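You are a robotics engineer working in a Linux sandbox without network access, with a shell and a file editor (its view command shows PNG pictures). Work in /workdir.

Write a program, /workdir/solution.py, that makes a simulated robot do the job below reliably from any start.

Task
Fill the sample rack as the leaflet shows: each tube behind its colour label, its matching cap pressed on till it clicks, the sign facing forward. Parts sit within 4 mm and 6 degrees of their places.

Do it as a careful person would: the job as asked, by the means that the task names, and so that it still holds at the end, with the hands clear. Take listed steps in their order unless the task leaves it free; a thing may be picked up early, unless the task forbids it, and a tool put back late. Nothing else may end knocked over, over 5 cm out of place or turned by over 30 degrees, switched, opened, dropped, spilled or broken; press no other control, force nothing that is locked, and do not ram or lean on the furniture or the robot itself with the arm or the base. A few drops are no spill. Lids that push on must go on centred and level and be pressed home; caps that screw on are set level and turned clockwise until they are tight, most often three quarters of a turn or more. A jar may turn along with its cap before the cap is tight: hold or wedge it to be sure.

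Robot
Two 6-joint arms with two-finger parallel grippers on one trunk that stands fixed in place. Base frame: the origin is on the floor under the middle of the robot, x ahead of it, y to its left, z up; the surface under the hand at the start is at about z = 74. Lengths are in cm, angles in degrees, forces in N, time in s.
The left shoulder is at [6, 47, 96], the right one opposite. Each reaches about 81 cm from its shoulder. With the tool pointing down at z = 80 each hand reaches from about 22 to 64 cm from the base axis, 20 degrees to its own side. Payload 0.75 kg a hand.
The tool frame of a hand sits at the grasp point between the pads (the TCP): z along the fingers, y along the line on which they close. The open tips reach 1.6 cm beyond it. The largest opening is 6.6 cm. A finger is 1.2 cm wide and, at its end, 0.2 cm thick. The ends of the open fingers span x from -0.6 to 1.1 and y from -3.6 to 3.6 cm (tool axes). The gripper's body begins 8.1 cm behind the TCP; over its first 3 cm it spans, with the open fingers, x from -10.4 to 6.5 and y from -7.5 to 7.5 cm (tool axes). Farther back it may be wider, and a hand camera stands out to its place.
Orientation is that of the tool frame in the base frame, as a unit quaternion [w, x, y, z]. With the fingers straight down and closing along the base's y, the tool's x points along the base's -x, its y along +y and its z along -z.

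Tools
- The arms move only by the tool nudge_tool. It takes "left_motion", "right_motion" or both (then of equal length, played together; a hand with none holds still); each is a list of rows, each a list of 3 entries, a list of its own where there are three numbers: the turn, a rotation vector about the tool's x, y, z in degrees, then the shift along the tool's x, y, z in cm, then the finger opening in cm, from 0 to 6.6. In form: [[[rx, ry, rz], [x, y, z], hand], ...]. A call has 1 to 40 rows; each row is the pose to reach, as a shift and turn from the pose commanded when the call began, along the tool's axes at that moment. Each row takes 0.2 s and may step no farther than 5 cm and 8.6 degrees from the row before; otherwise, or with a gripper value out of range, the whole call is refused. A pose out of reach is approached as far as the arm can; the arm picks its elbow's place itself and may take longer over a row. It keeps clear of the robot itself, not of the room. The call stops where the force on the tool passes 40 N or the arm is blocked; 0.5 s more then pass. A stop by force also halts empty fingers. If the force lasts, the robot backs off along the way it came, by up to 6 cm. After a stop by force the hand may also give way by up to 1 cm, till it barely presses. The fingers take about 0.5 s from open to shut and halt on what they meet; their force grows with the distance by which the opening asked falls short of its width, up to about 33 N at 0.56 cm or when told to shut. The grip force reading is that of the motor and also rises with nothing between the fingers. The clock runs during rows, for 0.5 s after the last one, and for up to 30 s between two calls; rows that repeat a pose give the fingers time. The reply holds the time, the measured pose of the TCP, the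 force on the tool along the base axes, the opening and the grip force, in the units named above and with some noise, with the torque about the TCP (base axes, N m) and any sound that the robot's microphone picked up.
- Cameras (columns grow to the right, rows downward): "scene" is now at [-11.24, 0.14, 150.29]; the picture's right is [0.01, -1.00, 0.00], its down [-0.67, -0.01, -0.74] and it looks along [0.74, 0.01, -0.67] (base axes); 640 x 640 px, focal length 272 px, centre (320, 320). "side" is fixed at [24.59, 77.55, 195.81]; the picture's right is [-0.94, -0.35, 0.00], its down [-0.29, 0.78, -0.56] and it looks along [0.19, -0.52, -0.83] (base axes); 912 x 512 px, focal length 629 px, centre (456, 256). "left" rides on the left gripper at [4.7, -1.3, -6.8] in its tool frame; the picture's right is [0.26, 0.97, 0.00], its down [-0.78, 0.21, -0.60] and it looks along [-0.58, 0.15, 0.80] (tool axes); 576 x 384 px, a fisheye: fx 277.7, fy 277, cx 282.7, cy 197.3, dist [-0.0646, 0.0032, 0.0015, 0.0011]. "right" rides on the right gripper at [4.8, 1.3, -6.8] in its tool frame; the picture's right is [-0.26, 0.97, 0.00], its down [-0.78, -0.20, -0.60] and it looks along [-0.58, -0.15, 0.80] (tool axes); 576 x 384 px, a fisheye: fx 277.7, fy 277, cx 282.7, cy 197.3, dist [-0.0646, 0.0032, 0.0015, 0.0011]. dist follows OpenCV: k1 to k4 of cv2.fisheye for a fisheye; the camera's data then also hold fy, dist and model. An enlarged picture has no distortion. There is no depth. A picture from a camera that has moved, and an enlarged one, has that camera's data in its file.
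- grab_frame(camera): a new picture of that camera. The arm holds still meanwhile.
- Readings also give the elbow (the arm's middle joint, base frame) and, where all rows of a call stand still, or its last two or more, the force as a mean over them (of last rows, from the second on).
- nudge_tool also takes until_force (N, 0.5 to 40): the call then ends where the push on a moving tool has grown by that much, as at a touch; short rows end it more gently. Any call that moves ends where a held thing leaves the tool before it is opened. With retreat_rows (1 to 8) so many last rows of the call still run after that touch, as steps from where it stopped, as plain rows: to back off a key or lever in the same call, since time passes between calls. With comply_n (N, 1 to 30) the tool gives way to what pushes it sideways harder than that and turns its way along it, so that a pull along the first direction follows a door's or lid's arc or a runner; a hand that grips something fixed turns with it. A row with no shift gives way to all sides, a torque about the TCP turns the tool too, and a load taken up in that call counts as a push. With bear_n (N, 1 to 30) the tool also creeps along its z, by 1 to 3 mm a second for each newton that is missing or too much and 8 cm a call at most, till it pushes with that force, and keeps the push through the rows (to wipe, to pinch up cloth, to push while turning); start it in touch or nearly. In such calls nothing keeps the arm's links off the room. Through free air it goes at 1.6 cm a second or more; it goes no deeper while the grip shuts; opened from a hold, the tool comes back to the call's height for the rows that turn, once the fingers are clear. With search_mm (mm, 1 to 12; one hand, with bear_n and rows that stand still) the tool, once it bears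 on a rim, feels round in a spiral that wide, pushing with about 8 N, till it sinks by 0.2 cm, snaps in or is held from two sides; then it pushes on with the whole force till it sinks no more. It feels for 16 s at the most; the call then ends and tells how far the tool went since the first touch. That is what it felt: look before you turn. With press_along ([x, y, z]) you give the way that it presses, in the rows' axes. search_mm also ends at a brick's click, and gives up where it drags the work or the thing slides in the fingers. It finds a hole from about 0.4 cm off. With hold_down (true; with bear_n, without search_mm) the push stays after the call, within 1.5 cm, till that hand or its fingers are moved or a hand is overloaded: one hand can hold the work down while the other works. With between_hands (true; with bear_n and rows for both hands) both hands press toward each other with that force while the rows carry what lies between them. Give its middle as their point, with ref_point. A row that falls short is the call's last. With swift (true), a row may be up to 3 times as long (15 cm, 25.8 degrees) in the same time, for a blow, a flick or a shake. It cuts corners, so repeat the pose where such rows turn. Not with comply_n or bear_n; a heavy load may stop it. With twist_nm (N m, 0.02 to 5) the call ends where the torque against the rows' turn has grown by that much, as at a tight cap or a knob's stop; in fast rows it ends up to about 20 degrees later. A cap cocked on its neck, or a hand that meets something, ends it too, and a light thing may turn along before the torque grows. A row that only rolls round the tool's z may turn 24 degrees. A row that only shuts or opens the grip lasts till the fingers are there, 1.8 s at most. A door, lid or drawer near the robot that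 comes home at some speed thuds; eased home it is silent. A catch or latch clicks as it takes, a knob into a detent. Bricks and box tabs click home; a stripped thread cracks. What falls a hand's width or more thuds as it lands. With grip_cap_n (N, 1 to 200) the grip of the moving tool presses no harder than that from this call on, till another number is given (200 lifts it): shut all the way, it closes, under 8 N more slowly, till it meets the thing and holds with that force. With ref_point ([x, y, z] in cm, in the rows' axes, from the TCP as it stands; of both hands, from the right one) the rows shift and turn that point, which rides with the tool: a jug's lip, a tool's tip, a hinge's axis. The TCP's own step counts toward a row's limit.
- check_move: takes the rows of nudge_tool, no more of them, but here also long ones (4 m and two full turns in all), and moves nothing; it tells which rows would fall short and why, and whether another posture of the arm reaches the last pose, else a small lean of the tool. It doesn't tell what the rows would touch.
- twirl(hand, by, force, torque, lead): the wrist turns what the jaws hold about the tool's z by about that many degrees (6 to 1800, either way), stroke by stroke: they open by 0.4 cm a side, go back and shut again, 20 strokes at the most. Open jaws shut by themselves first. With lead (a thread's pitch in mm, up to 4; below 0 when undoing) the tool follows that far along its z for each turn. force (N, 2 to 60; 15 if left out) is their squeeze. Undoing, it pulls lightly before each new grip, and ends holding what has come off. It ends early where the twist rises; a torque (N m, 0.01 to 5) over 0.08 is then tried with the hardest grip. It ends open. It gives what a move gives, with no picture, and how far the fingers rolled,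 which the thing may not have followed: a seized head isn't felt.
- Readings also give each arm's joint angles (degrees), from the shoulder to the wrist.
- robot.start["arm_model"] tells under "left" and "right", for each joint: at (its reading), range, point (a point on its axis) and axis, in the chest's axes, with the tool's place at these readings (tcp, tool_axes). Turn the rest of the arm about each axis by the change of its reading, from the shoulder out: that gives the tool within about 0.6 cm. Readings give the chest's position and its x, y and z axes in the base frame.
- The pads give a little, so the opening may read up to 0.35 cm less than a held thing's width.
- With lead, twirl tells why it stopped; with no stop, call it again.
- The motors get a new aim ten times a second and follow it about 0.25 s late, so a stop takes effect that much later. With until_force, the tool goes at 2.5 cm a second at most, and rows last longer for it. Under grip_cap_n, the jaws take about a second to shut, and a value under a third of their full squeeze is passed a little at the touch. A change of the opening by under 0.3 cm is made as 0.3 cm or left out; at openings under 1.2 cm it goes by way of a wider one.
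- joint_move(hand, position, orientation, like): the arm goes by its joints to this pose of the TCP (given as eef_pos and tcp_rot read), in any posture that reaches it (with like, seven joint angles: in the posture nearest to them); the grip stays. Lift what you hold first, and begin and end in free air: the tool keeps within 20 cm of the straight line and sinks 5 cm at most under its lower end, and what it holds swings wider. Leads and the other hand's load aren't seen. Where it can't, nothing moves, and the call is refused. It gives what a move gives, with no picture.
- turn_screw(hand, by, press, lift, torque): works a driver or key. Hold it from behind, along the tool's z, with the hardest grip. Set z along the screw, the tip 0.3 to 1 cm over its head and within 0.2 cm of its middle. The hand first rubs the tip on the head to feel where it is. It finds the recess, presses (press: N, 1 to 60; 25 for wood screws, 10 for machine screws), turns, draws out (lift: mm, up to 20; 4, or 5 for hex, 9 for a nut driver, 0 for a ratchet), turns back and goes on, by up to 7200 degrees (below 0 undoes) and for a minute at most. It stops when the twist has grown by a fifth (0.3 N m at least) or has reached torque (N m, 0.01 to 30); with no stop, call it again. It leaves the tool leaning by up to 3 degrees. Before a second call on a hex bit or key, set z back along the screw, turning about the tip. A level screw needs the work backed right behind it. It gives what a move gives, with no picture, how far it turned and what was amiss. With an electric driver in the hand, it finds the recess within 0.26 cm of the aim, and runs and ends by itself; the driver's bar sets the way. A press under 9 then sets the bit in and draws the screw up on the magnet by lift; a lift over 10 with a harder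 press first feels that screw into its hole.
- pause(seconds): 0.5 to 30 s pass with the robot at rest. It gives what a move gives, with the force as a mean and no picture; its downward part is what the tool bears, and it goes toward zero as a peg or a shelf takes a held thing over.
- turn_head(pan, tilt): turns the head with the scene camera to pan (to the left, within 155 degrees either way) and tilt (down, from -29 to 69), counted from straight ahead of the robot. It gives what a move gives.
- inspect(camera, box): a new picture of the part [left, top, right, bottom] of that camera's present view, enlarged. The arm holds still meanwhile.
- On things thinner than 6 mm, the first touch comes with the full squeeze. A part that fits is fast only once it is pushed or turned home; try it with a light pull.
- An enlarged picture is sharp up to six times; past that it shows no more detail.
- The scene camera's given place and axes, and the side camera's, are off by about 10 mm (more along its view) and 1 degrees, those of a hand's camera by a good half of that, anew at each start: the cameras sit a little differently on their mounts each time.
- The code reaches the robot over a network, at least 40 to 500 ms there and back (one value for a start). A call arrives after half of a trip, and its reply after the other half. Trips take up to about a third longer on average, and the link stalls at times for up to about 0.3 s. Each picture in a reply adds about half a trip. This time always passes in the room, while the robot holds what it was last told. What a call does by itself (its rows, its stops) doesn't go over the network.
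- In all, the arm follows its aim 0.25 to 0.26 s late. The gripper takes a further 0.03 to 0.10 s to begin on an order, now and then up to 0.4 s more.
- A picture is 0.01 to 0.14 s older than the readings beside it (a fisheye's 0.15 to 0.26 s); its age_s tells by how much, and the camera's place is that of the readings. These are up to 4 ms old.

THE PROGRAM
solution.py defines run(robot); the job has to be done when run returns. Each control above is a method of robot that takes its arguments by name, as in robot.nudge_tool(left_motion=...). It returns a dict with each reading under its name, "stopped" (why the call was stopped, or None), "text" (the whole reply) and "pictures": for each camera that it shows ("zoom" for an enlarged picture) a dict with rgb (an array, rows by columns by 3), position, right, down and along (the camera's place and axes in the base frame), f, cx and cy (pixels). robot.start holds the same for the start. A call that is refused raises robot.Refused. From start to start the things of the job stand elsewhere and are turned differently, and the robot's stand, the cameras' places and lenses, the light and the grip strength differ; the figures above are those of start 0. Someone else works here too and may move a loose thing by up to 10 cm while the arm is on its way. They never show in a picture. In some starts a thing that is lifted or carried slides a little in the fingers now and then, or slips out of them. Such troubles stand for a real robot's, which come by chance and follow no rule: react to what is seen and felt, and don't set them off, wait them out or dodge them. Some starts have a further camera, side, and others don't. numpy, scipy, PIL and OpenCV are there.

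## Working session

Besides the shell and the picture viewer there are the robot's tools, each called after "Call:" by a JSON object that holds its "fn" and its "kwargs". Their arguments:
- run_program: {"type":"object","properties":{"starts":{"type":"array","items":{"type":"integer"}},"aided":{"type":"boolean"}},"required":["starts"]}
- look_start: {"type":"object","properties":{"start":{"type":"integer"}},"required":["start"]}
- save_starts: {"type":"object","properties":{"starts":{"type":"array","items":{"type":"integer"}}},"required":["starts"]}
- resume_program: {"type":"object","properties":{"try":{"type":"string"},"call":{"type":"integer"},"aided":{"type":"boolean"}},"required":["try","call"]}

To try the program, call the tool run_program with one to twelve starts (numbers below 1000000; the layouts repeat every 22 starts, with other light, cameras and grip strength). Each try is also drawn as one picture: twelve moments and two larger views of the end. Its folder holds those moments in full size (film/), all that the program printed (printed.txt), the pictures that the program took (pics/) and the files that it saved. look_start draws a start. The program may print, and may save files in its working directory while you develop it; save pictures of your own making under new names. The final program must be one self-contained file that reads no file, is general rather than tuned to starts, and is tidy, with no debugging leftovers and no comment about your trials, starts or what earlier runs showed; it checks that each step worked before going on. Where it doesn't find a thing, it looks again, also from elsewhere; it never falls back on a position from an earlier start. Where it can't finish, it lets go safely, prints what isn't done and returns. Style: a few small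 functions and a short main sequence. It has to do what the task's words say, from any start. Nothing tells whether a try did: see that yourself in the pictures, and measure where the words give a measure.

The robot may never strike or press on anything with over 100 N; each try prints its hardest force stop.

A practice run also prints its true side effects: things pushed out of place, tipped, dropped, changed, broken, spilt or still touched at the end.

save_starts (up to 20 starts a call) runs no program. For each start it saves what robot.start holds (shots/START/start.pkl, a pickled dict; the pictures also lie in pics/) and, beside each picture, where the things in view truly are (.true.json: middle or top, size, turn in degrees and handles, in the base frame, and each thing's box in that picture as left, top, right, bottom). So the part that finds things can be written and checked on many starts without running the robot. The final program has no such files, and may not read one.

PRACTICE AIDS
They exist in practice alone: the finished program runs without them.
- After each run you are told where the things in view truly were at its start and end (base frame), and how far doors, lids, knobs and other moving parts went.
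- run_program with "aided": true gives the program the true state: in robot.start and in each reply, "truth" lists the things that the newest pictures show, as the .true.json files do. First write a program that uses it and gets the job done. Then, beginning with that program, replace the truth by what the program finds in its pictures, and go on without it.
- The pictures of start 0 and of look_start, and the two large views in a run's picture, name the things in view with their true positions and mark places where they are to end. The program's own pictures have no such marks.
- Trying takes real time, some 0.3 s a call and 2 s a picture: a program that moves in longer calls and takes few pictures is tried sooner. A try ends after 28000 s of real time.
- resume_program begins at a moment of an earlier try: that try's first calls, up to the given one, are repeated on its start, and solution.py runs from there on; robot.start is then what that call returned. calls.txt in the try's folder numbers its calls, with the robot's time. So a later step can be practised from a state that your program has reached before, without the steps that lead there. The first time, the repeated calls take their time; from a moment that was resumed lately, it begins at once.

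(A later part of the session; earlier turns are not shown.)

```bash
cd /workdir && cat src/c_things.py src/d_view.py src/f_find.py
```

```text
# ---------------------------------------------------------------- the things and their outlines

TABLE = 74.0
COLOURS = ["green", "pink", "orange", "purple", "black", "red", "blue", "yellow"]
ORANGE, BLACK = COLOURS.index("orange"), COLOURS.index("black")
WOOD, DARK, LIGHT, BARE, VIVID_ORANGE, GREY, DIM, BLUISH = len(COLOURS) + np.arange(8)

# The rack's frame: x to the right, y to the back, z up from the table. Back row first.
RACK_PROFILE = np.array([(0, -7.3, 0), (0, -7.3, 3.6), (0, -1.3, 3.6), (0, -1.3, 6.8),
                         (0, 5.4, 6.8), (0, 5.4, 11.8), (0, 7.3, 11.8), (0, 7.3, 0)])
RACK_BLOCKS = np.array([[(-15, y, 0), (15, 7.3, z)] for _, y, z in RACK_PROFILE[1:6:2]])
HOLE_SPACING, HOLE_RADIUS = 6.5, 1.39
HOLES = np.array([first + i * HOLE_SPACING * X for first in ((-8.125, 1.9, 6.8), (-11.375, -4.5, 3.6))
                  for i in range(4)])
LABELS = np.array([(x, -1.3, 5.4) if z > 5 else (x, -7.3, 2.2) for x, _, z in HOLES])
FINGER_CORNERS = np.array([(-0.08, 0, 1.5), (-1.68, 0.45, -3), (0.89, 0.19, 1.51), (1.52, 1.49, -1.5)])
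SHAPES = {"tube": [(0.15, 9.0, 1.15)], "cap": [(0, 1.35, 1.6), (1.35, 1.9, 1.15)]}
SEAT_HEIGHTS, SEAT_DEPTHS = {"tube": -2.6, "cap": 5.8}, {"tube": 2.6, "cap": 1.1}
SLOT, SLOT_HALF, SLOT_DEPTH = np.array([0, 6.35, 11.8]), np.array([10.15, 0.35, 0]), 1.8


def edge(start, end, inward, layer, count=None):
    """Rows of a point, its edge's direction, the way inward, and the picture layer that is high there."""
    start, end = np.array(start, float), np.array(end, float)
    count = count or int(norm(end - start) / 0.6) + 1
    points = start + np.outer((np.arange(count) + 0.5) / count, end - start)
    return np.c_[points, np.tile(np.r_[unit(end - start), unit(np.array(inward)), layer], (count, 1))]


def arc(centre, radius, layer, first=0, last=360, count=28):
    angles = np.radians(first + (np.arange(count) + 0.5) / count * (last - first))
    outward = np.c_[np.cos(angles), np.sin(angles), 0 * angles]
    return np.c_[centre + radius * outward, np.cross(Z, outward), -outward, np.full(count, layer)]


def rectangle(centre, across, up, layer):
    return np.vstack([edge(centre + a - b, centre + a + b, -a, layer)
                      for a, b in ((across, up), (-across, up), (up, across), (-up, across))])


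def crosses(blocks, starts, ends):
    """Which straight lines pass through any of these boxes."""
    limits = (blocks[:, :, None] + [[[0.03]], [[-0.03]]] - starts) / (ends - starts + 1e-9)
    return (limits.min(1).max(2).clip(0) < limits.max(1).min(2).clip(None, 1)).any(0)


def rack_outline(eye):
    faces, rims, marks = [-Y, Z, -Y, Z, -Y, Z, Y], [], []
    for i, (start, end) in enumerate(zip(RACK_PROFILE, RACK_PROFILE[1:])):
        sides = [(start + 15 * side, end + 15 * side, side) for side in (X, -X)]
        for a, b, other in sides + [(end - 15 * X, end + 15 * X, faces[(i + 1) % 7])] * (i in (0, 2, 4, 5)):
            if (eye - a) @ faces[i] * ((eye - a) @ other) < 0:
                rims.append(edge(a, b, -faces[i] - other, WOOD))
    rims = np.vstack(rims)
    outside = rims[:, :3] - 0.15 * rims[:, 6:9]
    rims = rims[~crosses(RACK_BLOCKS, outside, 2 * outside - eye)]
    for hole, label in zip(HOLES, LABELS):
        marks += [arc(hole, HOLE_RADIUS, DARK)] * int(angle(eye - hole, Z) < 78)
        marks += [rectangle(label, 1.83 * X, 1.2 * Z, LIGHT)] * int(angle(eye - label, -Y) < 78)
    edges = np.vstack([rims, rectangle(SLOT, SLOT_HALF * X, SLOT_HALF * Y, DARK)] + marks)
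    return edges[~crosses(RACK_BLOCKS, edges[:, :3], eye)]


def finger_outline(opening):
    low, inner_root, high, outer_root = FINGER_CORNERS + opening / 2 * Y
    edges = np.vstack([edge(low, inner_root, X + Y, DIM, 24), edge(high, outer_root, -X - Y, DIM, 20),
                       edge(low + X, low, Y - Z, DIM, 4)])
    return np.vstack([edges, edges * [1, -1, 1, 1, -1, 1, 1, -1, 1, 1]])


def sign_outline(eye):
    """The blue band along the top of the printed face."""
    return rectangle(np.array([0, -0.25, 7.42]), 10 * X, 2.08 * Z, BLUISH)


def lattice(block, step):
    """Points that fill a box."""
    axes = [np.linspace(low, high, int(np.ceil((high - low) / step)) + 1) for low, high in np.transpose(block)]
    return np.stack(np.meshgrid(*axes), -1).reshape(-1, 3)


class Thing:
    """Boxes in a frame that sits in the middle of the thing's underside, each grown sideways by a radius."""

    def __init__(self, name, blocks, radius=0.0):
        self.name, self.blocks, self.radius = name, np.array(blocks, float), radius
        self.pose, self.done, self.doubts = None, False, []

    def hull(self, step=99):
        grown = self.blocks + np.outer([-1, 1], X + Y) * self.radius
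        return np.vstack([lattice(block, step) for block in grown])

    def distance(self, points):
        local = apply(inverse(self.pose), points)
        outside = np.maximum(self.blocks[:, None, 0] - local, local - self.blocks[:, None, 1])
        return np.maximum(norm(outside[..., :2].clip(0)) - self.radius, outside[..., 2]).min(0)

    def doubt(self, why):
        """Notes that it may not be in its place after all; gives the mishap to raise."""
        self.doubts.append(self.pose)
        return Mishap(f"the {self.name} {why}")


class Part(Thing):
    """A tube or a cap; its seat is where it belongs in the rack's frame."""

    def __init__(self, colour, kind):
        self.layer, self.kind, self.seat = COLOURS.index(colour), kind, None
        radius, self.height = (1.35, 9.5) if kind == "tube" else (1.6, 1.9)
        super().__init__(f"{colour} {kind}", [[(0, 0, 0), (0, 0, self.height)]], radius)

    def outline(self, eye, instead={}):
        """The silhouette of its coloured cylinders; `instead` names layers that show some colours better."""
        pieces, layer = [], instead.get(self.layer, self.layer)
        for low, high, radius in SHAPES[self.kind]:
            pieces += [arc(z * Z, radius, layer) for z in (low, high)]
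            aside = np.degrees(np.arccos(min(radius / (norm(eye[:2]) + 1e-6), 1)))
            for outward in (turn(Z, bearing(eye) + way * aside) @ X for way in (-1, 1)):
                pieces.append(edge(radius * outward + low * Z, radius * outward + high * Z, -outward, layer))
        edges = np.vstack(pieces)
        rays = edges[:, :3] - eye
        nearest, free = -rays[:, :2] @ eye[:2] / (norm(rays[:, :2]) ** 2 + 1e-9), True
        for low, high, radius in SHAPES[self.kind]:
            shares = np.sort((np.array([[low], [high]]) - eye[2]) / (rays[:, 2] + 1e-9), 0)
            free &= norm(eye[:2] + np.clip(nearest, *shares)[:, None] * rays[:, :2]) > radius - 0.005
        return edges[free]


# ---------------------------------------------------------------- pictures

TABLE_GRID = np.array([(x, y, TABLE) for x in np.arange(24, 72, 1.5) for y in np.arange(-48, 49, 1.5)])
HUES = [(120, 25, 0.3), (-24, 14, 0.33), (19, 8, 0.6), (-86, 18, 0.28),
        (0, 1, 1), (0, 6.5, 0.5), (-134, 14, 0.42), (50, 10, 0.6)]
CONTRASTS = np.array([[0.2, -0.4, -1], [-0.5, -0.35, -0.15], [0, 0.4, 0.6]])


def ramp(values, low, high):
    return np.clip((values - low) / (high - low), 0, 1)


def picture_layers(rgb):
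    """For a picture balanced on the table: the share of each of the COLOURS, then the layers from WOOD to BLUISH."""
    hue, saturation, value = cv2.split(cv2.cvtColor(rgb, cv2.COLOR_RGB2HSV))
    layers = [ramp(abs(wrap(hue - middle)), 1.4 * width, width) * ramp(saturation, 0, full)
              for middle, width, full in HUES]
    layers[ORANGE] *= ramp(hue - 8 * value, 20, 16)
    layers[BLACK], grey = (ramp(value, light, light - 0.55) * ramp(saturation, 0.26, 0.16) for light in (0.75, 0.85))
    contrasts = np.float32(rgb @ CONTRASTS.T) / (blur(rgb.mean(2), 3)[..., None] + 0.06)
    bare = ramp(value, 0.55, 0.7) * ramp(saturation, 0.13, 0.08)
    vivid = layers[ORANGE] * ramp(saturation * value, 0.15, 0.7)
    bluish = ramp(abs(wrap(hue + 125)), 63, 45) * ramp(saturation, 0, 0.3)
    return [*layers, *cv2.split(contrasts), bare, vivid, grey, ramp(value, 0.75, 0.35), bluish]


def camera_pose(picture):
    axes = np.array([picture["right"], picture["down"], picture["along"]]).T
    return frame(Rotation.from_matrix(axes).as_matrix(), picture["position"])


def blur(image, sigma):
    return cv2.GaussianBlur(image, (0, 0), sigma)


def sample(image, pixels):
    flat = np.float32(pixels).reshape(-1, 2)
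    padded = np.resize(flat, (len(flat) // 512 + 1, 512, 2))
    values = cv2.remap(image, padded, None, cv2.INTER_LINEAR, borderMode=cv2.BORDER_REPLICATE)
    return values.reshape(-1, *image.shape[2:])[:len(flat)].reshape(pixels.shape[:-1] + image.shape[2:])


class View:
    """An enlarged picture, its camera's true pose, and the hand that stands in it, if any."""

    def __init__(self, picture, pose, white=None, hand=None, opening=0):
        self.pose, self.hand, self.opening = pose, hand, opening
        self.focal, self.centre = picture["f"], np.array([picture["cx"], picture["cy"]]) - 0.5
        self.size = np.array(picture["rgb"].shape[1::-1])
        rgb = blur(np.float32(picture["rgb"]), 0.7)
        self.white = self.table_colour(rgb) if white is None else white
        self.rgb = rgb / self.white
        self.layers = picture_layers(self.rgb)

    def table_colour(self, rgb):
        colours = sample(rgb, self.pixels(TABLE_GRID[self.sees(TABLE_GRID)]))
        ranked = colours[np.argsort(colours.min(1))]
        return np.median(ranked[int(0.5 * len(ranked)):int(0.85 * len(ranked))], 0)

    @property
    def eye(self):
        return self.pose[:3, 3]

    def pixels(self, points):
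        local = apply(inverse(self.pose), points)
        return local[..., :2] / np.maximum(local[..., 2:], 1e-3) * self.focal + self.centre

    def sees(self, points, border=2):
        """Which points lie in the picture and not behind a finger."""
        pixels = self.pixels(points)
        seen = ((pixels > border) & (pixels < self.size - 1 - border)).all(-1)
        if self.hand is not None:
            eye = apply(inverse(self.hand), self.eye)
            ray = apply(inverse(self.hand), points) - eye
            for x, tip in ((1.3, 1.0), (0.9, 1.9), (0.45, 1.85), (0, 1.8), (-0.4, 1.8), (-0.9, -0.5), (-1.7, -2.5)):
                share = (x - eye[0]) / np.minimum(ray[..., 0], -1e-6)
                y, z = eye[1] + share * ray[..., 1], eye[2] + share * ray[..., 2]
                seen &= (share > 1) | (z > tip) | (abs(y) < self.opening / 2 - 0.15)
        return seen

    def trace(self, outline, pose, border):
        """The visible edges of an outline at a pose, with their pixels and inward normals."""
        edges = outline(apply(inverse(pose), self.eye))
        edges = edges[self.sees(apply(pose, edges[:, :3]), border)]
        pixels, ahead, inside = (self.pixels(apply(pose, edges[:, :3] + 0.01 * step))
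                                 for step in (0, edges[:, 3:6], edges[:, 6:9]))
        normals = unit(ahead - pixels)[:, ::-1] * [-1, 1]
        return edges, pixels, normals * np.sign((normals * (inside - pixels)).sum(1))[:, None]

    def profiles(self, edges, pixels, normals, steps):
        """Each edge's layer along its normal."""
        spots = pixels[:, None] + steps[:, None] * normals[:, None]
        values = np.zeros(spots.shape[:2])
        for layer in set(edges[:, 9]):
            rows, image = edges[:, 9] == layer, self.layers[int(layer)]
            values[rows] = np.mean([sample(image, spots[rows] + aside * normals[rows, None, ::-1] * [-1, 1])
                                    for aside in (-1, 0, 1)], 0)
        return values

    def match(self, outline, pose, pivot, reach, grain):
        """For each edge point: how many grains off the picture's edge lies, how clear it is, how a twist moves it."""
        edges, pixels, normals = self.trace(outline, pose, grain * (reach + 2))
        steps = np.arange(-reach - 1.5, reach + 1.6, 0.5)
        values = self.profiles(edges, pixels, grain * normals, steps)
        rise, steps = values[:, 4:] - values[:, :-4], steps[2:-2]
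        best = np.argmax(np.minimum(rise, 0.6 + 0.2 * rise) * (1 - 0.3 * (steps / reach) ** 2), 1)
        best = best.clip(1, len(steps) - 2)
        before, peak, after = (rise[np.arange(len(rise)), best + i] for i in (-1, 0, 1))
        offsets = steps[best] + np.clip((before - after) / np.minimum(before - 2 * peak + after, -1e-6), -1, 1) / 4
        points = apply(inverse(pivot) @ pose, edges[:, :3])
        slopes = [((self.pixels(apply(pivot @ twist(1e-3 * way), points)) - pixels) * normals).sum(1) * 1e3
                  for way in np.eye(6)]
        return np.c_[offsets, np.clip(peak / 0.3 - 0.3, 0, 1), np.transpose(slopes) / grain]


def fit(views, outline, guess, spread, pivot=np.eye(4), reaches=(10, 6, 4, 3, 2, 2), grain=1):
    """Moves a pose till its outline lies on the pictures' edges; `spread` is how far it may twist about `pivot`.

    Gives the pose, the share of the outline that was found, and the twist's information matrix.
    """
    prior, total = np.diag(1 / (np.array(spread, float) + 1e-4) ** 2), np.zeros(6)
    for reach in reaches:
        place = guess @ pivot @ twist(total)
        found = np.vstack([view.match(outline, place @ inverse(pivot), place, reach, grain) for view in views])
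        offsets, clear, slopes, step = found[:, 0], found[:, 1], found[:, 2:], np.zeros(6)
        for width in np.maximum(reach / np.arange(2, 7), 0.5):
            weights = clear / (1 + ((offsets - slopes @ step) / width) ** 2) ** 2
            information = slopes.T @ (slopes * weights[:, None])
            step = np.linalg.solve(information + prior, slopes.T @ (weights * offsets) - prior @ total)
        total = untwist(twist(total) @ twist(step))
    support = np.sum((clear > 0.3) & (abs(offsets - slopes @ step) < reach / 2)) / max(len(found), 20)
    return guess @ pivot @ twist(total) @ inverse(pivot), support, information


def align(view, outline, guess, pivot, ranges, sigma):
    """Among a grid of twists about `pivot`, the best score of an outline on the picture's edges, and its pose."""
    edges, _, normals = view.trace(outline, guess, -20)
    twists = np.stack(np.meshgrid(*ranges), -1).reshape(-1, 6).astype(float)
    rotations, scores = Rotation.from_rotvec(twists[:, :3], degrees=True).as_matrix(), np.zeros(len(twists))
    for layer in set(edges[:, 9]):
        rows, image = edges[:, 9] == layer, blur(view.layers[int(layer)], sigma)
        for some in np.array_split(np.arange(len(twists)), len(twists) // 500 + 1):
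            points = apply(inverse(pivot), edges[rows, :3]) @ rotations[some].transpose(0, 2, 1)
            pixels = view.pixels(apply(guess @ pivot, points + twists[some, None, 3:]))
            inner, outer = (sample(image, pixels + way * normals[rows]) for way in (sigma, -sigma))
            scores[some] += np.clip(inner - outer, -0.15, 0.4).sum(1)
    return scores.max(), guess @ pivot @ twist(twists[scores.argmax()]) @ inverse(pivot)


def span(limit, step):
    return step * np.arange(-round(limit / step), round(limit / step) + 1)


# ---------------------------------------------------------------- finding things

ON_TABLE = [0, 0, 10, 3, 3, 0]


def search_table(view, outline, centre, extent, yaws, height_error=0):
    """The pose on the table, around a centre, at which an outline is best found, and the share found."""
    scale = view.focal / norm(view.eye - centre)
    ranges = [0, 0, 0, span(extent[0], 1.2), span(extent[1], 1.2), 0]
    found = [align(view, outline, frame(turn(Z, yaw), centre), frame(turn(Z, -yaw)), ranges, 0.6 * scale)
             for yaw in yaws]
    reaches = (int(1.5 * scale), int(scale), 5, 3, 2, 2)
    fits = [fit([view], outline, pose, [1, 1, 10, 3, 3, height_error], reaches=reaches)[:2]
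            for _, pose in sorted(found, key=lambda pair: -pair[0])[:3]]
    pose, support = max(fits, key=lambda pair: pair[1])
    return frame(turn(Z, bearing(pose[:3, 0])), [*pose[:2, 3], centre[2]]), support


def probes(view, part, middles, axis):
    """Pixels inside and just outside a part's silhouette, were it at each of these places; -9 where unseen."""
    rays = unit(middles - view.eye)
    aside = unit(np.cross(axis, rays))
    upward, end = np.cross(rays, aside), part.radius * abs(rays @ axis)[:, None]
    inside = [(0.4 * i * part.radius, j, 0) for i in (-1, 1) for j in (-0.7, -0.35, 0, 0.35, 0.7)]
    outside = [(i * (part.radius + 0.7), j, 0) for i in (-1, 1) for j in (-0.5, 0, 0.5)] + [(0, -1, -0.7), (0, 1, 0.7)]
    points = np.array([middles + i * aside + j * part.height / 2 * axis + (j * end + beyond) * upward
                       for i, j, beyond in inside + outside])
    return np.where(view.sees(points)[..., None], view.pixels(points), -9)


def blot(view, image, points):
    """Blanks what some points span in a view."""
    if apply(inverse(view.pose), points)[:, 2].min() > 1:
        cv2.fillConvexPoly(image, cv2.convexHull(np.int32(view.pixels(points).clip(-5000, 5000))), 0)


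def closed(image, size):
    return cv2.morphologyEx(image, cv2.MORPH_CLOSE, np.ones((size, size)))


def evidence(view, part, pixels, others):
    """How well the probes show the part's colour inside only; `others` are point sets that hide or mimic it."""
    colour = ramp(view.layers[part.layer], 0.25, 0.65)
    if part.layer == BLACK:
        value = view.rgb.max(2)
        colour = np.minimum(colour, ramp(value / (closed(value, 45) + 1e-3), 0.6, 0.35))
    colour = closed(colour, 5)
    for points in others:
        blot(view, colour, points)
    seen, shown = pixels[..., 0] > 0, sample(colour, pixels)
    inside = ((shown[:10] - sample(view.layers[BARE] * (1 - colour), pixels[:10])) * seen[:10]).mean(0)
    return inside - 1.5 * (shown[10:] * seen[10:]).mean(0)
```

```bash
cd /workdir && cat src/g_bench.py src/h_plan.py src/z_main.py
```

```text
# ---------------------------------------------------------------- the bench

SPOTS = np.array([(x, y, TABLE) for x in np.arange(20, 78, 0.7) for y in np.arange(-62, 62.1, 0.7)])
LOOKOUTS = [(36, 36), (36, 14), (52, 32), (28, 50), (44, 4)]


def nearness(pose):
    return 0 if pose is None else 0.5 * np.exp(-(norm(SPOTS - pose[:3, 3]) / 2) ** 2)


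class Bench:
    """The robot, what it knows of the things on the table, and its ways of looking again."""

    def __init__(self, robot):
        self.robot, self.hands, self.head = robot, [Hand(robot, "left"), Hand(robot, "right")], Head(robot)
        self.rack = Thing("rack", RACK_BLOCKS)
        self.sign = Thing("sign", [[(-10, -0.25, 0), (10, 0.25, 9.5)]])
        self.foot = Thing("sign's foot", [[(-5, -2, -0.5), (5, 2, 1.5)]])
        self.tubes, self.caps = ([Part(colour, kind) for colour in COLOURS] for kind in SHAPES)
        self.stations, self.views, self.keep_free = [], [], np.empty((0, 3))

    def things(self, *without):
        """The things whose place is known and that no hand holds."""
        absent = [*without, *(hand.load for hand in self.hands)]
        return [thing for thing in [self.rack, self.sign, self.foot, *self.tubes, *self.caps]
                if thing.pose is not None and thing not in absent]

    def loose(self, parts):
        return [part for part in parts if not part.done and all(part is not hand.load for hand in self.hands)]

    def set_rack(self, pose):
        for thing in self.things():
            if thing.done:
                thing.pose = pose @ inverse(self.rack.pose) @ thing.pose
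        self.rack.pose = pose

    def rack_edges(self, eye):
        """The rack's outline without what the other things hide of it."""
        edges, local = rack_outline(eye), inverse(self.rack.pose)
        placed = [(thing.pose, thing) for thing in self.things(self.rack)]
        placed += [(hand.pose @ hand.hold, hand.load) for hand in self.hands if hand.load]
        corners = np.reshape([apply(local @ pose, thing.hull()) for pose, thing in placed], (-1, 8, 3))
        return edges[~crosses(np.stack([corners.min(1), corners.max(1)], 1), edges[:, :3], eye)]

    def rack_from(self, view, least=0.4):
        """The rack's pose as a close view shows it, which makes up for the error of that camera's pose."""
        pose, support, _ = fit([view], self.rack_edges, self.rack.pose, [0.5, 0.5, 2, 1, 1, 0.3],
                               reaches=(16, 10, 6, 4, 3, 2))
        trace('rack', pose, support)
        if support < least:
            raise self.rack.doubt("is not where it was")
        return pose

    def raised(self, hand, pose):
        """A pose lifted till the hand and its load clear everything on the table."""
        points = hand.points(hand.opening)
        if hand.load:
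            points = np.vstack([points, apply(hand.hold, hand.load.hull())])
        top = max([TABLE + 12] + [apply(thing.pose, thing.hull())[:, 2].max() for thing in self.things()])
        return hand.drawn_in(shift(max(top + 2.5 - apply(pose, points)[:, 2].min(), 0) * Z) @ pose)

    def rise(self, hand):
        above = self.raised(hand, hand.pose)
        if above[2, 3] > hand.pose[2, 3] + 0.5:
            heights = np.linspace(0, above[2, 3] - hand.pose[2, 3], 7)[1:]
            hand.follow([hand.solve(hand.drawn_in(shift(height * Z) @ hand.pose)) for height in heights])
        if hand.adrift:
            hand.anchor()

    def go_above(self, hand, pose):
        self.rise(hand)
        hand.travel(self.raised(hand, pose))

    def park(self, *hands):
        for hand in hands or self.hands:
            home = frame(leaning(0, 0), [28, 47 * hand.sign, 106])
            if norm(hand.pose[:3, 3] - home[:3, 3]) > 3:
                self.go_above(hand, home)

    def overviews(self):
        """Views of the table from the head, then from more and more places of the hands."""
        self.park()
        for y in (0, 32, -32):
            yield self.head.look(np.array([47, y, 77]), 34)
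        for (x, y), hand in itertools.product(LOOKOUTS, self.hands):
            place = np.array([x, hand.sign * y, 102])
            self.go_above(hand, frame(leaning(bearing(place - hand.shoulder), 20), place))
            view = hand.look(FINGERS)
            self.park()
            yield view

    def find_rack(self, view):
        known = self.rack.pose is not None
        outline = self.rack_edges if known else rack_outline
        pose, support = fit([view], outline, self.rack.pose, ON_TABLE)[:2] if known else (None, 0)
        trace('track', support)
        if support < 0.7:
            found = search_table(view, outline, np.array([48, 0, TABLE]), (22, 24), range(0, 360, 8), 2)
            pose, support = found if found[1] > support + 0.1 else (pose, support)
            trace('search', found[1])
        if support > 0.5 and view.sees(pose[:3, 3]):
            self.set_rack(pose)
            return True
        return False

    def find_sign(self, view):
        pose, support = (None, 0) if self.sign.pose is None else fit([view], sign_outline, self.sign.pose, ON_TABLE)[:2]
        if support < 0.5:
            centre = np.array([60, 0, TABLE + 0.5])
            pose, support = search_table(view, sign_outline, centre, (24, 58), range(-170, -9, 8))
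        if support > 0.5:
            self.sign.pose = self.foot.pose = pose
        return support > 0.5

    def find_parts(self, views):
        """Places every loose part where these views show it; its last place counts for, doubted ones against."""
        for parts in filter(None, (self.loose(self.tubes), self.loose(self.caps))):
            pixels = [probes(view, parts[0], SPOTS + parts[0].height / 2 * Z, Z) for view in views]
            for part in parts:
                others = [self.rack, self.foot] + [self.sign, self.tubes[part.layer]] * (part.kind == "cap")
                alike = [apply(thing.pose, thing.hull()) for thing in self.things() if thing in others]
                score = sum(evidence(view, part, spots, alike) for view, spots in zip(views, pixels))
                score += nearness(part.pose) - sum(map(nearness, part.doubts))
                part.pose = shift(SPOTS[score.argmax()]) if score.max() > 0.4 else None

    def in_place(self, part, view):
        """Whether a view shows a part at its seat in the rack, which then counts as done."""
        def outline(eye):
            edges = part.outline(eye, {ORANGE: VIVID_ORANGE})
            return edges[~crosses(RACK_BLOCKS - part.seat, edges[:, :3], eye)]

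        seat = self.rack.pose @ shift(part.seat)
        pose, support, _ = fit([view], outline, seat, [0, 0, 0, 0.3, 0.3, 0.3], reaches=(5, 3, 2, 2), grain=2)
        trace('seated', part, pose, support, seat)
        part.done = support > 0.55 and norm((pose - seat)[:3, 3]) < 0.7
        part.pose = seat if part.done else None
        return part.done

    def survey(self):
        """Looks till the rack, the sign and all loose parts are found."""
        self.views, rack, sign = [], False, self.sign.done or any(hand.load is self.sign for hand in self.hands)
        for view in self.overviews():
            self.views.append(view)
            rack = rack or self.find_rack(view)
            sign = sign or len(self.views) > 1 and self.find_sign(view)
            for part in self.loose(self.tubes + self.caps):
                if rack and part.pose is None and part.seat is not None:
                    self.in_place(part, view)
            if rack and sign and len(self.views) > 2:
                self.find_parts(self.views[1:])
                if all(part.pose is not None for part in self.tubes + self.caps):
                    return
        missing = [part.name for part in self.tubes + self.caps if part.pose is None]
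        raise Mishap("could not find the " + ("rack" if not rack else "sign" if not sign else ", ".join(missing)))

    def calibrate(self, count):
        """Sets the arms' joint offsets and the head camera's pose from views of the rack where it stands."""
        if not any(self.find_rack(view) for view in self.overviews()):
            raise Mishap("could not find the rack")
        rack, station = self.rack.pose, len(self.stations)
        self.stations.append(rack)
        for hand in self.hands:
            for pose in hand.viewpoints(rack[:3, 3] + 5 * Z, count):
                self.go_above(hand, pose)
                hand.sight(rack, station)
            self.park()
        self.stations = calibrate(self.hands, self.stations)
        self.head.adjust(self.head.look(rack[:3, 3] + 5 * Z, 24), rack, self.stations[-1])
        self.set_rack(self.stations[-1])
        trace('sightings', *[len(hand.sightings) for hand in self.hands])
        if min(len(hand.sightings) for hand in self.hands) < 6:
            raise Mishap("the hands have seen too little of the rack")

    def read_labels(self):
        """Gives each tube and cap its seat behind the label of its colour."""
        swatches = apply(self.rack.pose, LABELS[:, None] + lattice([(-0.8, 0, 0.3), (0.8, 0, 0.7)], 0.4))
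        shares = np.zeros((len(COLOURS), len(HOLES)))
        for view in self.overviews():
            shown = [(sample(layer, view.pixels(swatches)) * view.sees(swatches)).mean(1) for layer in view.layers]
            shares = np.maximum(shares, shown[:len(COLOURS)])
            colours, holes = linear_sum_assignment(-shares)
            if shares[colours, holes].min() > 0.4:
                for part in self.tubes + self.caps:
                    part.seat = HOLES[holes[part.layer]] + SEAT_HEIGHTS[part.kind] * Z
                return
        raise Mishap("could not read the rack's labels")


# ---------------------------------------------------------------- choosing how to take things

GRIPS = {"tube": (7.5, (0.2, 0, 0.3)), "cap": (1.0, (0.3, 0, 1.1))}
OPEN, RELEASE, TIGHT = 5.4, 4.4, 100
TILTS = {22: 0, 30: 0.3, 14: 0.4, 38: 0.8, 46: 1.5, 4: 1.5}


def strain(hand, poses, opening, things):
    """What speaks against working at these poses: joint limits, a twisted wrist, little room; after mishaps, chance."""
    margin = min(hand.margin(pose) for pose in poses)
    if margin < 1.5:
        return np.inf
    points = np.vstack([apply(pose, hand.points(opening)) for pose in poses])
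    room = min([thing.distance(points).min() for thing in things] + [9])
    if room < 0.2 or points[:, 2].min() < TABLE + 0.1:
        return np.inf
    twisted, tight = norm(hand.solve(poses[0])[[3, 5]] / [60, 90]), margin < 4 or room < 0.8
    return twisted ** 2 + (max(28 - margin, 0) / 12) ** 2 + max(2.4 - room, 0) ** 2 + TIGHT * tight + hand.whim()


def best_turn(hand, place, hold, opening, things):
    """The least strain with which a part that is held so can stand at a place, and the tool's pose for it."""
    poses = [place @ frame(turn(Z, spin)) @ inverse(hold) for spin in range(0, 360, 10)]
    strains = [strain(hand, [pose, shift(6 * Z) @ pose], opening, things) for pose in poses]
    return min(strains), poses[np.argmin(strains)]


def hold_for(part, tilt):
    """A part's pose in the tool frame when the fingers take it at this tilt to its axis."""
    height, point = GRIPS[part.kind]
    return shift(point) @ inverse(frame(leaning(0, tilt), height * Z))


def choose_grasp(bench, part, places, things):
    """The hand, the tool's pose and the hold with which to take a part to that hand's place, or None."""
    best, choice = TIGHT, None
    for (tilt, cost), (hand, place) in itertools.product(TILTS.items(), zip(bench.hands, places)):
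        if cost < best:
            hold = hold_for(part, tilt)
            taking, grasp = best_turn(hand, part.pose, hold, OPEN, things)
            if cost + taking < best:
                total = cost + taking + best_turn(hand, place, hold, RELEASE, things)[0]
                if total < best:
                    best, choice = total, (hand, grasp, hold)
    return choice


def free_places(bench, hand, part):
    """Bare places on the hand's side of the table, the farthest from everything else first."""
    spots = SPOTS[(abs(SPOTS[:, 0] - 42) < 13) & (abs(hand.sign * SPOTS[:, 1] - 37) < 15)]
    spots = spots[norm((spots - hand.shoulder)[:, :2]) > 29]
    room = np.min([thing.distance(spots + Z) for thing in bench.things(part)], 0)
    for point in bench.keep_free:
        room = np.minimum(room, norm((spots - point)[:, :2]) - 1)
    bare = np.max([sample(blur(view.layers[BARE], 8), view.pixels(spots)) * view.sees(spots)
                   for view in bench.views], 0)
    merit = np.minimum(room, 12) + 10 * bare - 0.05 * norm(spots - [38, 30 * hand.sign, TABLE])
    return [shift(spot) for spot in spots[np.argsort(-merit)[:300:25]]]


# ---------------------------------------------------------------- the job

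def recover(bench):
    """Sets down a tube or cap that is still held, and lifts the hands clear."""
    for hand in bench.hands:
        hand.relax()
        if hand.load is bench.sign:
            hand.grip(0)
        if hand.width < (2 if isinstance(hand.load, Part) else 0.2):
            hand.load = None
        if isinstance(hand.load, Part):
            bench.rise(hand)
            set_down(bench, hand)
        elif hand.load is None and hand.width > 0.2:
            hand.grip(max(hand.opening, RELEASE))
        bench.rise(hand)


def insist(bench, step, *arguments):
    """Does a step, and begins it anew after a mishap; tells whether it came off."""
    for attempt in range(8):
        for hand in bench.hands:
            hand.mishaps = attempt
        try:
            if attempt:
                recover(bench)
            trace('step', bench, step, arguments)
            step(bench, *arguments)
            return True
        except (Mishap, ValueError, bench.robot.Refused) as trouble:
            trace('trouble', trouble)
            print(trouble)
    return False


def wake_up(bench):
    for hand in bench.hands:
        hand.anchor()
    bench.park()
    for hand in bench.hands:
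        hand.find_mount()
    bench.calibrate(8)


def set_up_rack(bench):
    bring_rack(bench, 3)
    bench.calibrate(6)
    bench.read_labels()


def add_part(bench, part):
    bring_rack(bench, 5)
    if not part.done:
        place_part(bench, part)


def check_all(bench):
    """Looks over the filled rack; what is not seen in its place no longer counts as done."""
    for cap in bench.caps:
        cap.pose, cap.done = None, False
    bench.survey()
    if not sign_seated(bench):
        raise Mishap("the sign does not stand in its slot")


def fill_rack(bench):
    """The leaflet's order: the back row's tubes, their caps, the front row's tubes, their caps, the sign."""
    parts = sorted(bench.tubes + bench.caps, key=lambda part: (-part.seat[1], part.seat[2], part.seat[0]))
    return (all(part.done or insist(bench, add_part, part) for part in parts)
            and (bench.sign.done or insist(bench, place_sign)) and insist(bench, check_all))


def let_go(bench):
    recover(bench)
    for hand in bench.hands:
        if hand.load:
            stand_sign(bench, hand)
            hand.load = None
    bench.park()


def run(robot):
    bench = Bench(robot)
    things = [*bench.tubes, *bench.caps, bench.sign]
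    if insist(bench, wake_up) and insist(bench, set_up_rack):
        for _ in range(3):
            if not fill_rack(bench):
                break
            if all(thing.done for thing in things):
                return print("The rack is filled.")
    insist(bench, let_go)
    print("Not done:", ", ".join(thing.name for thing in things if not thing.done) or "the last check")
```

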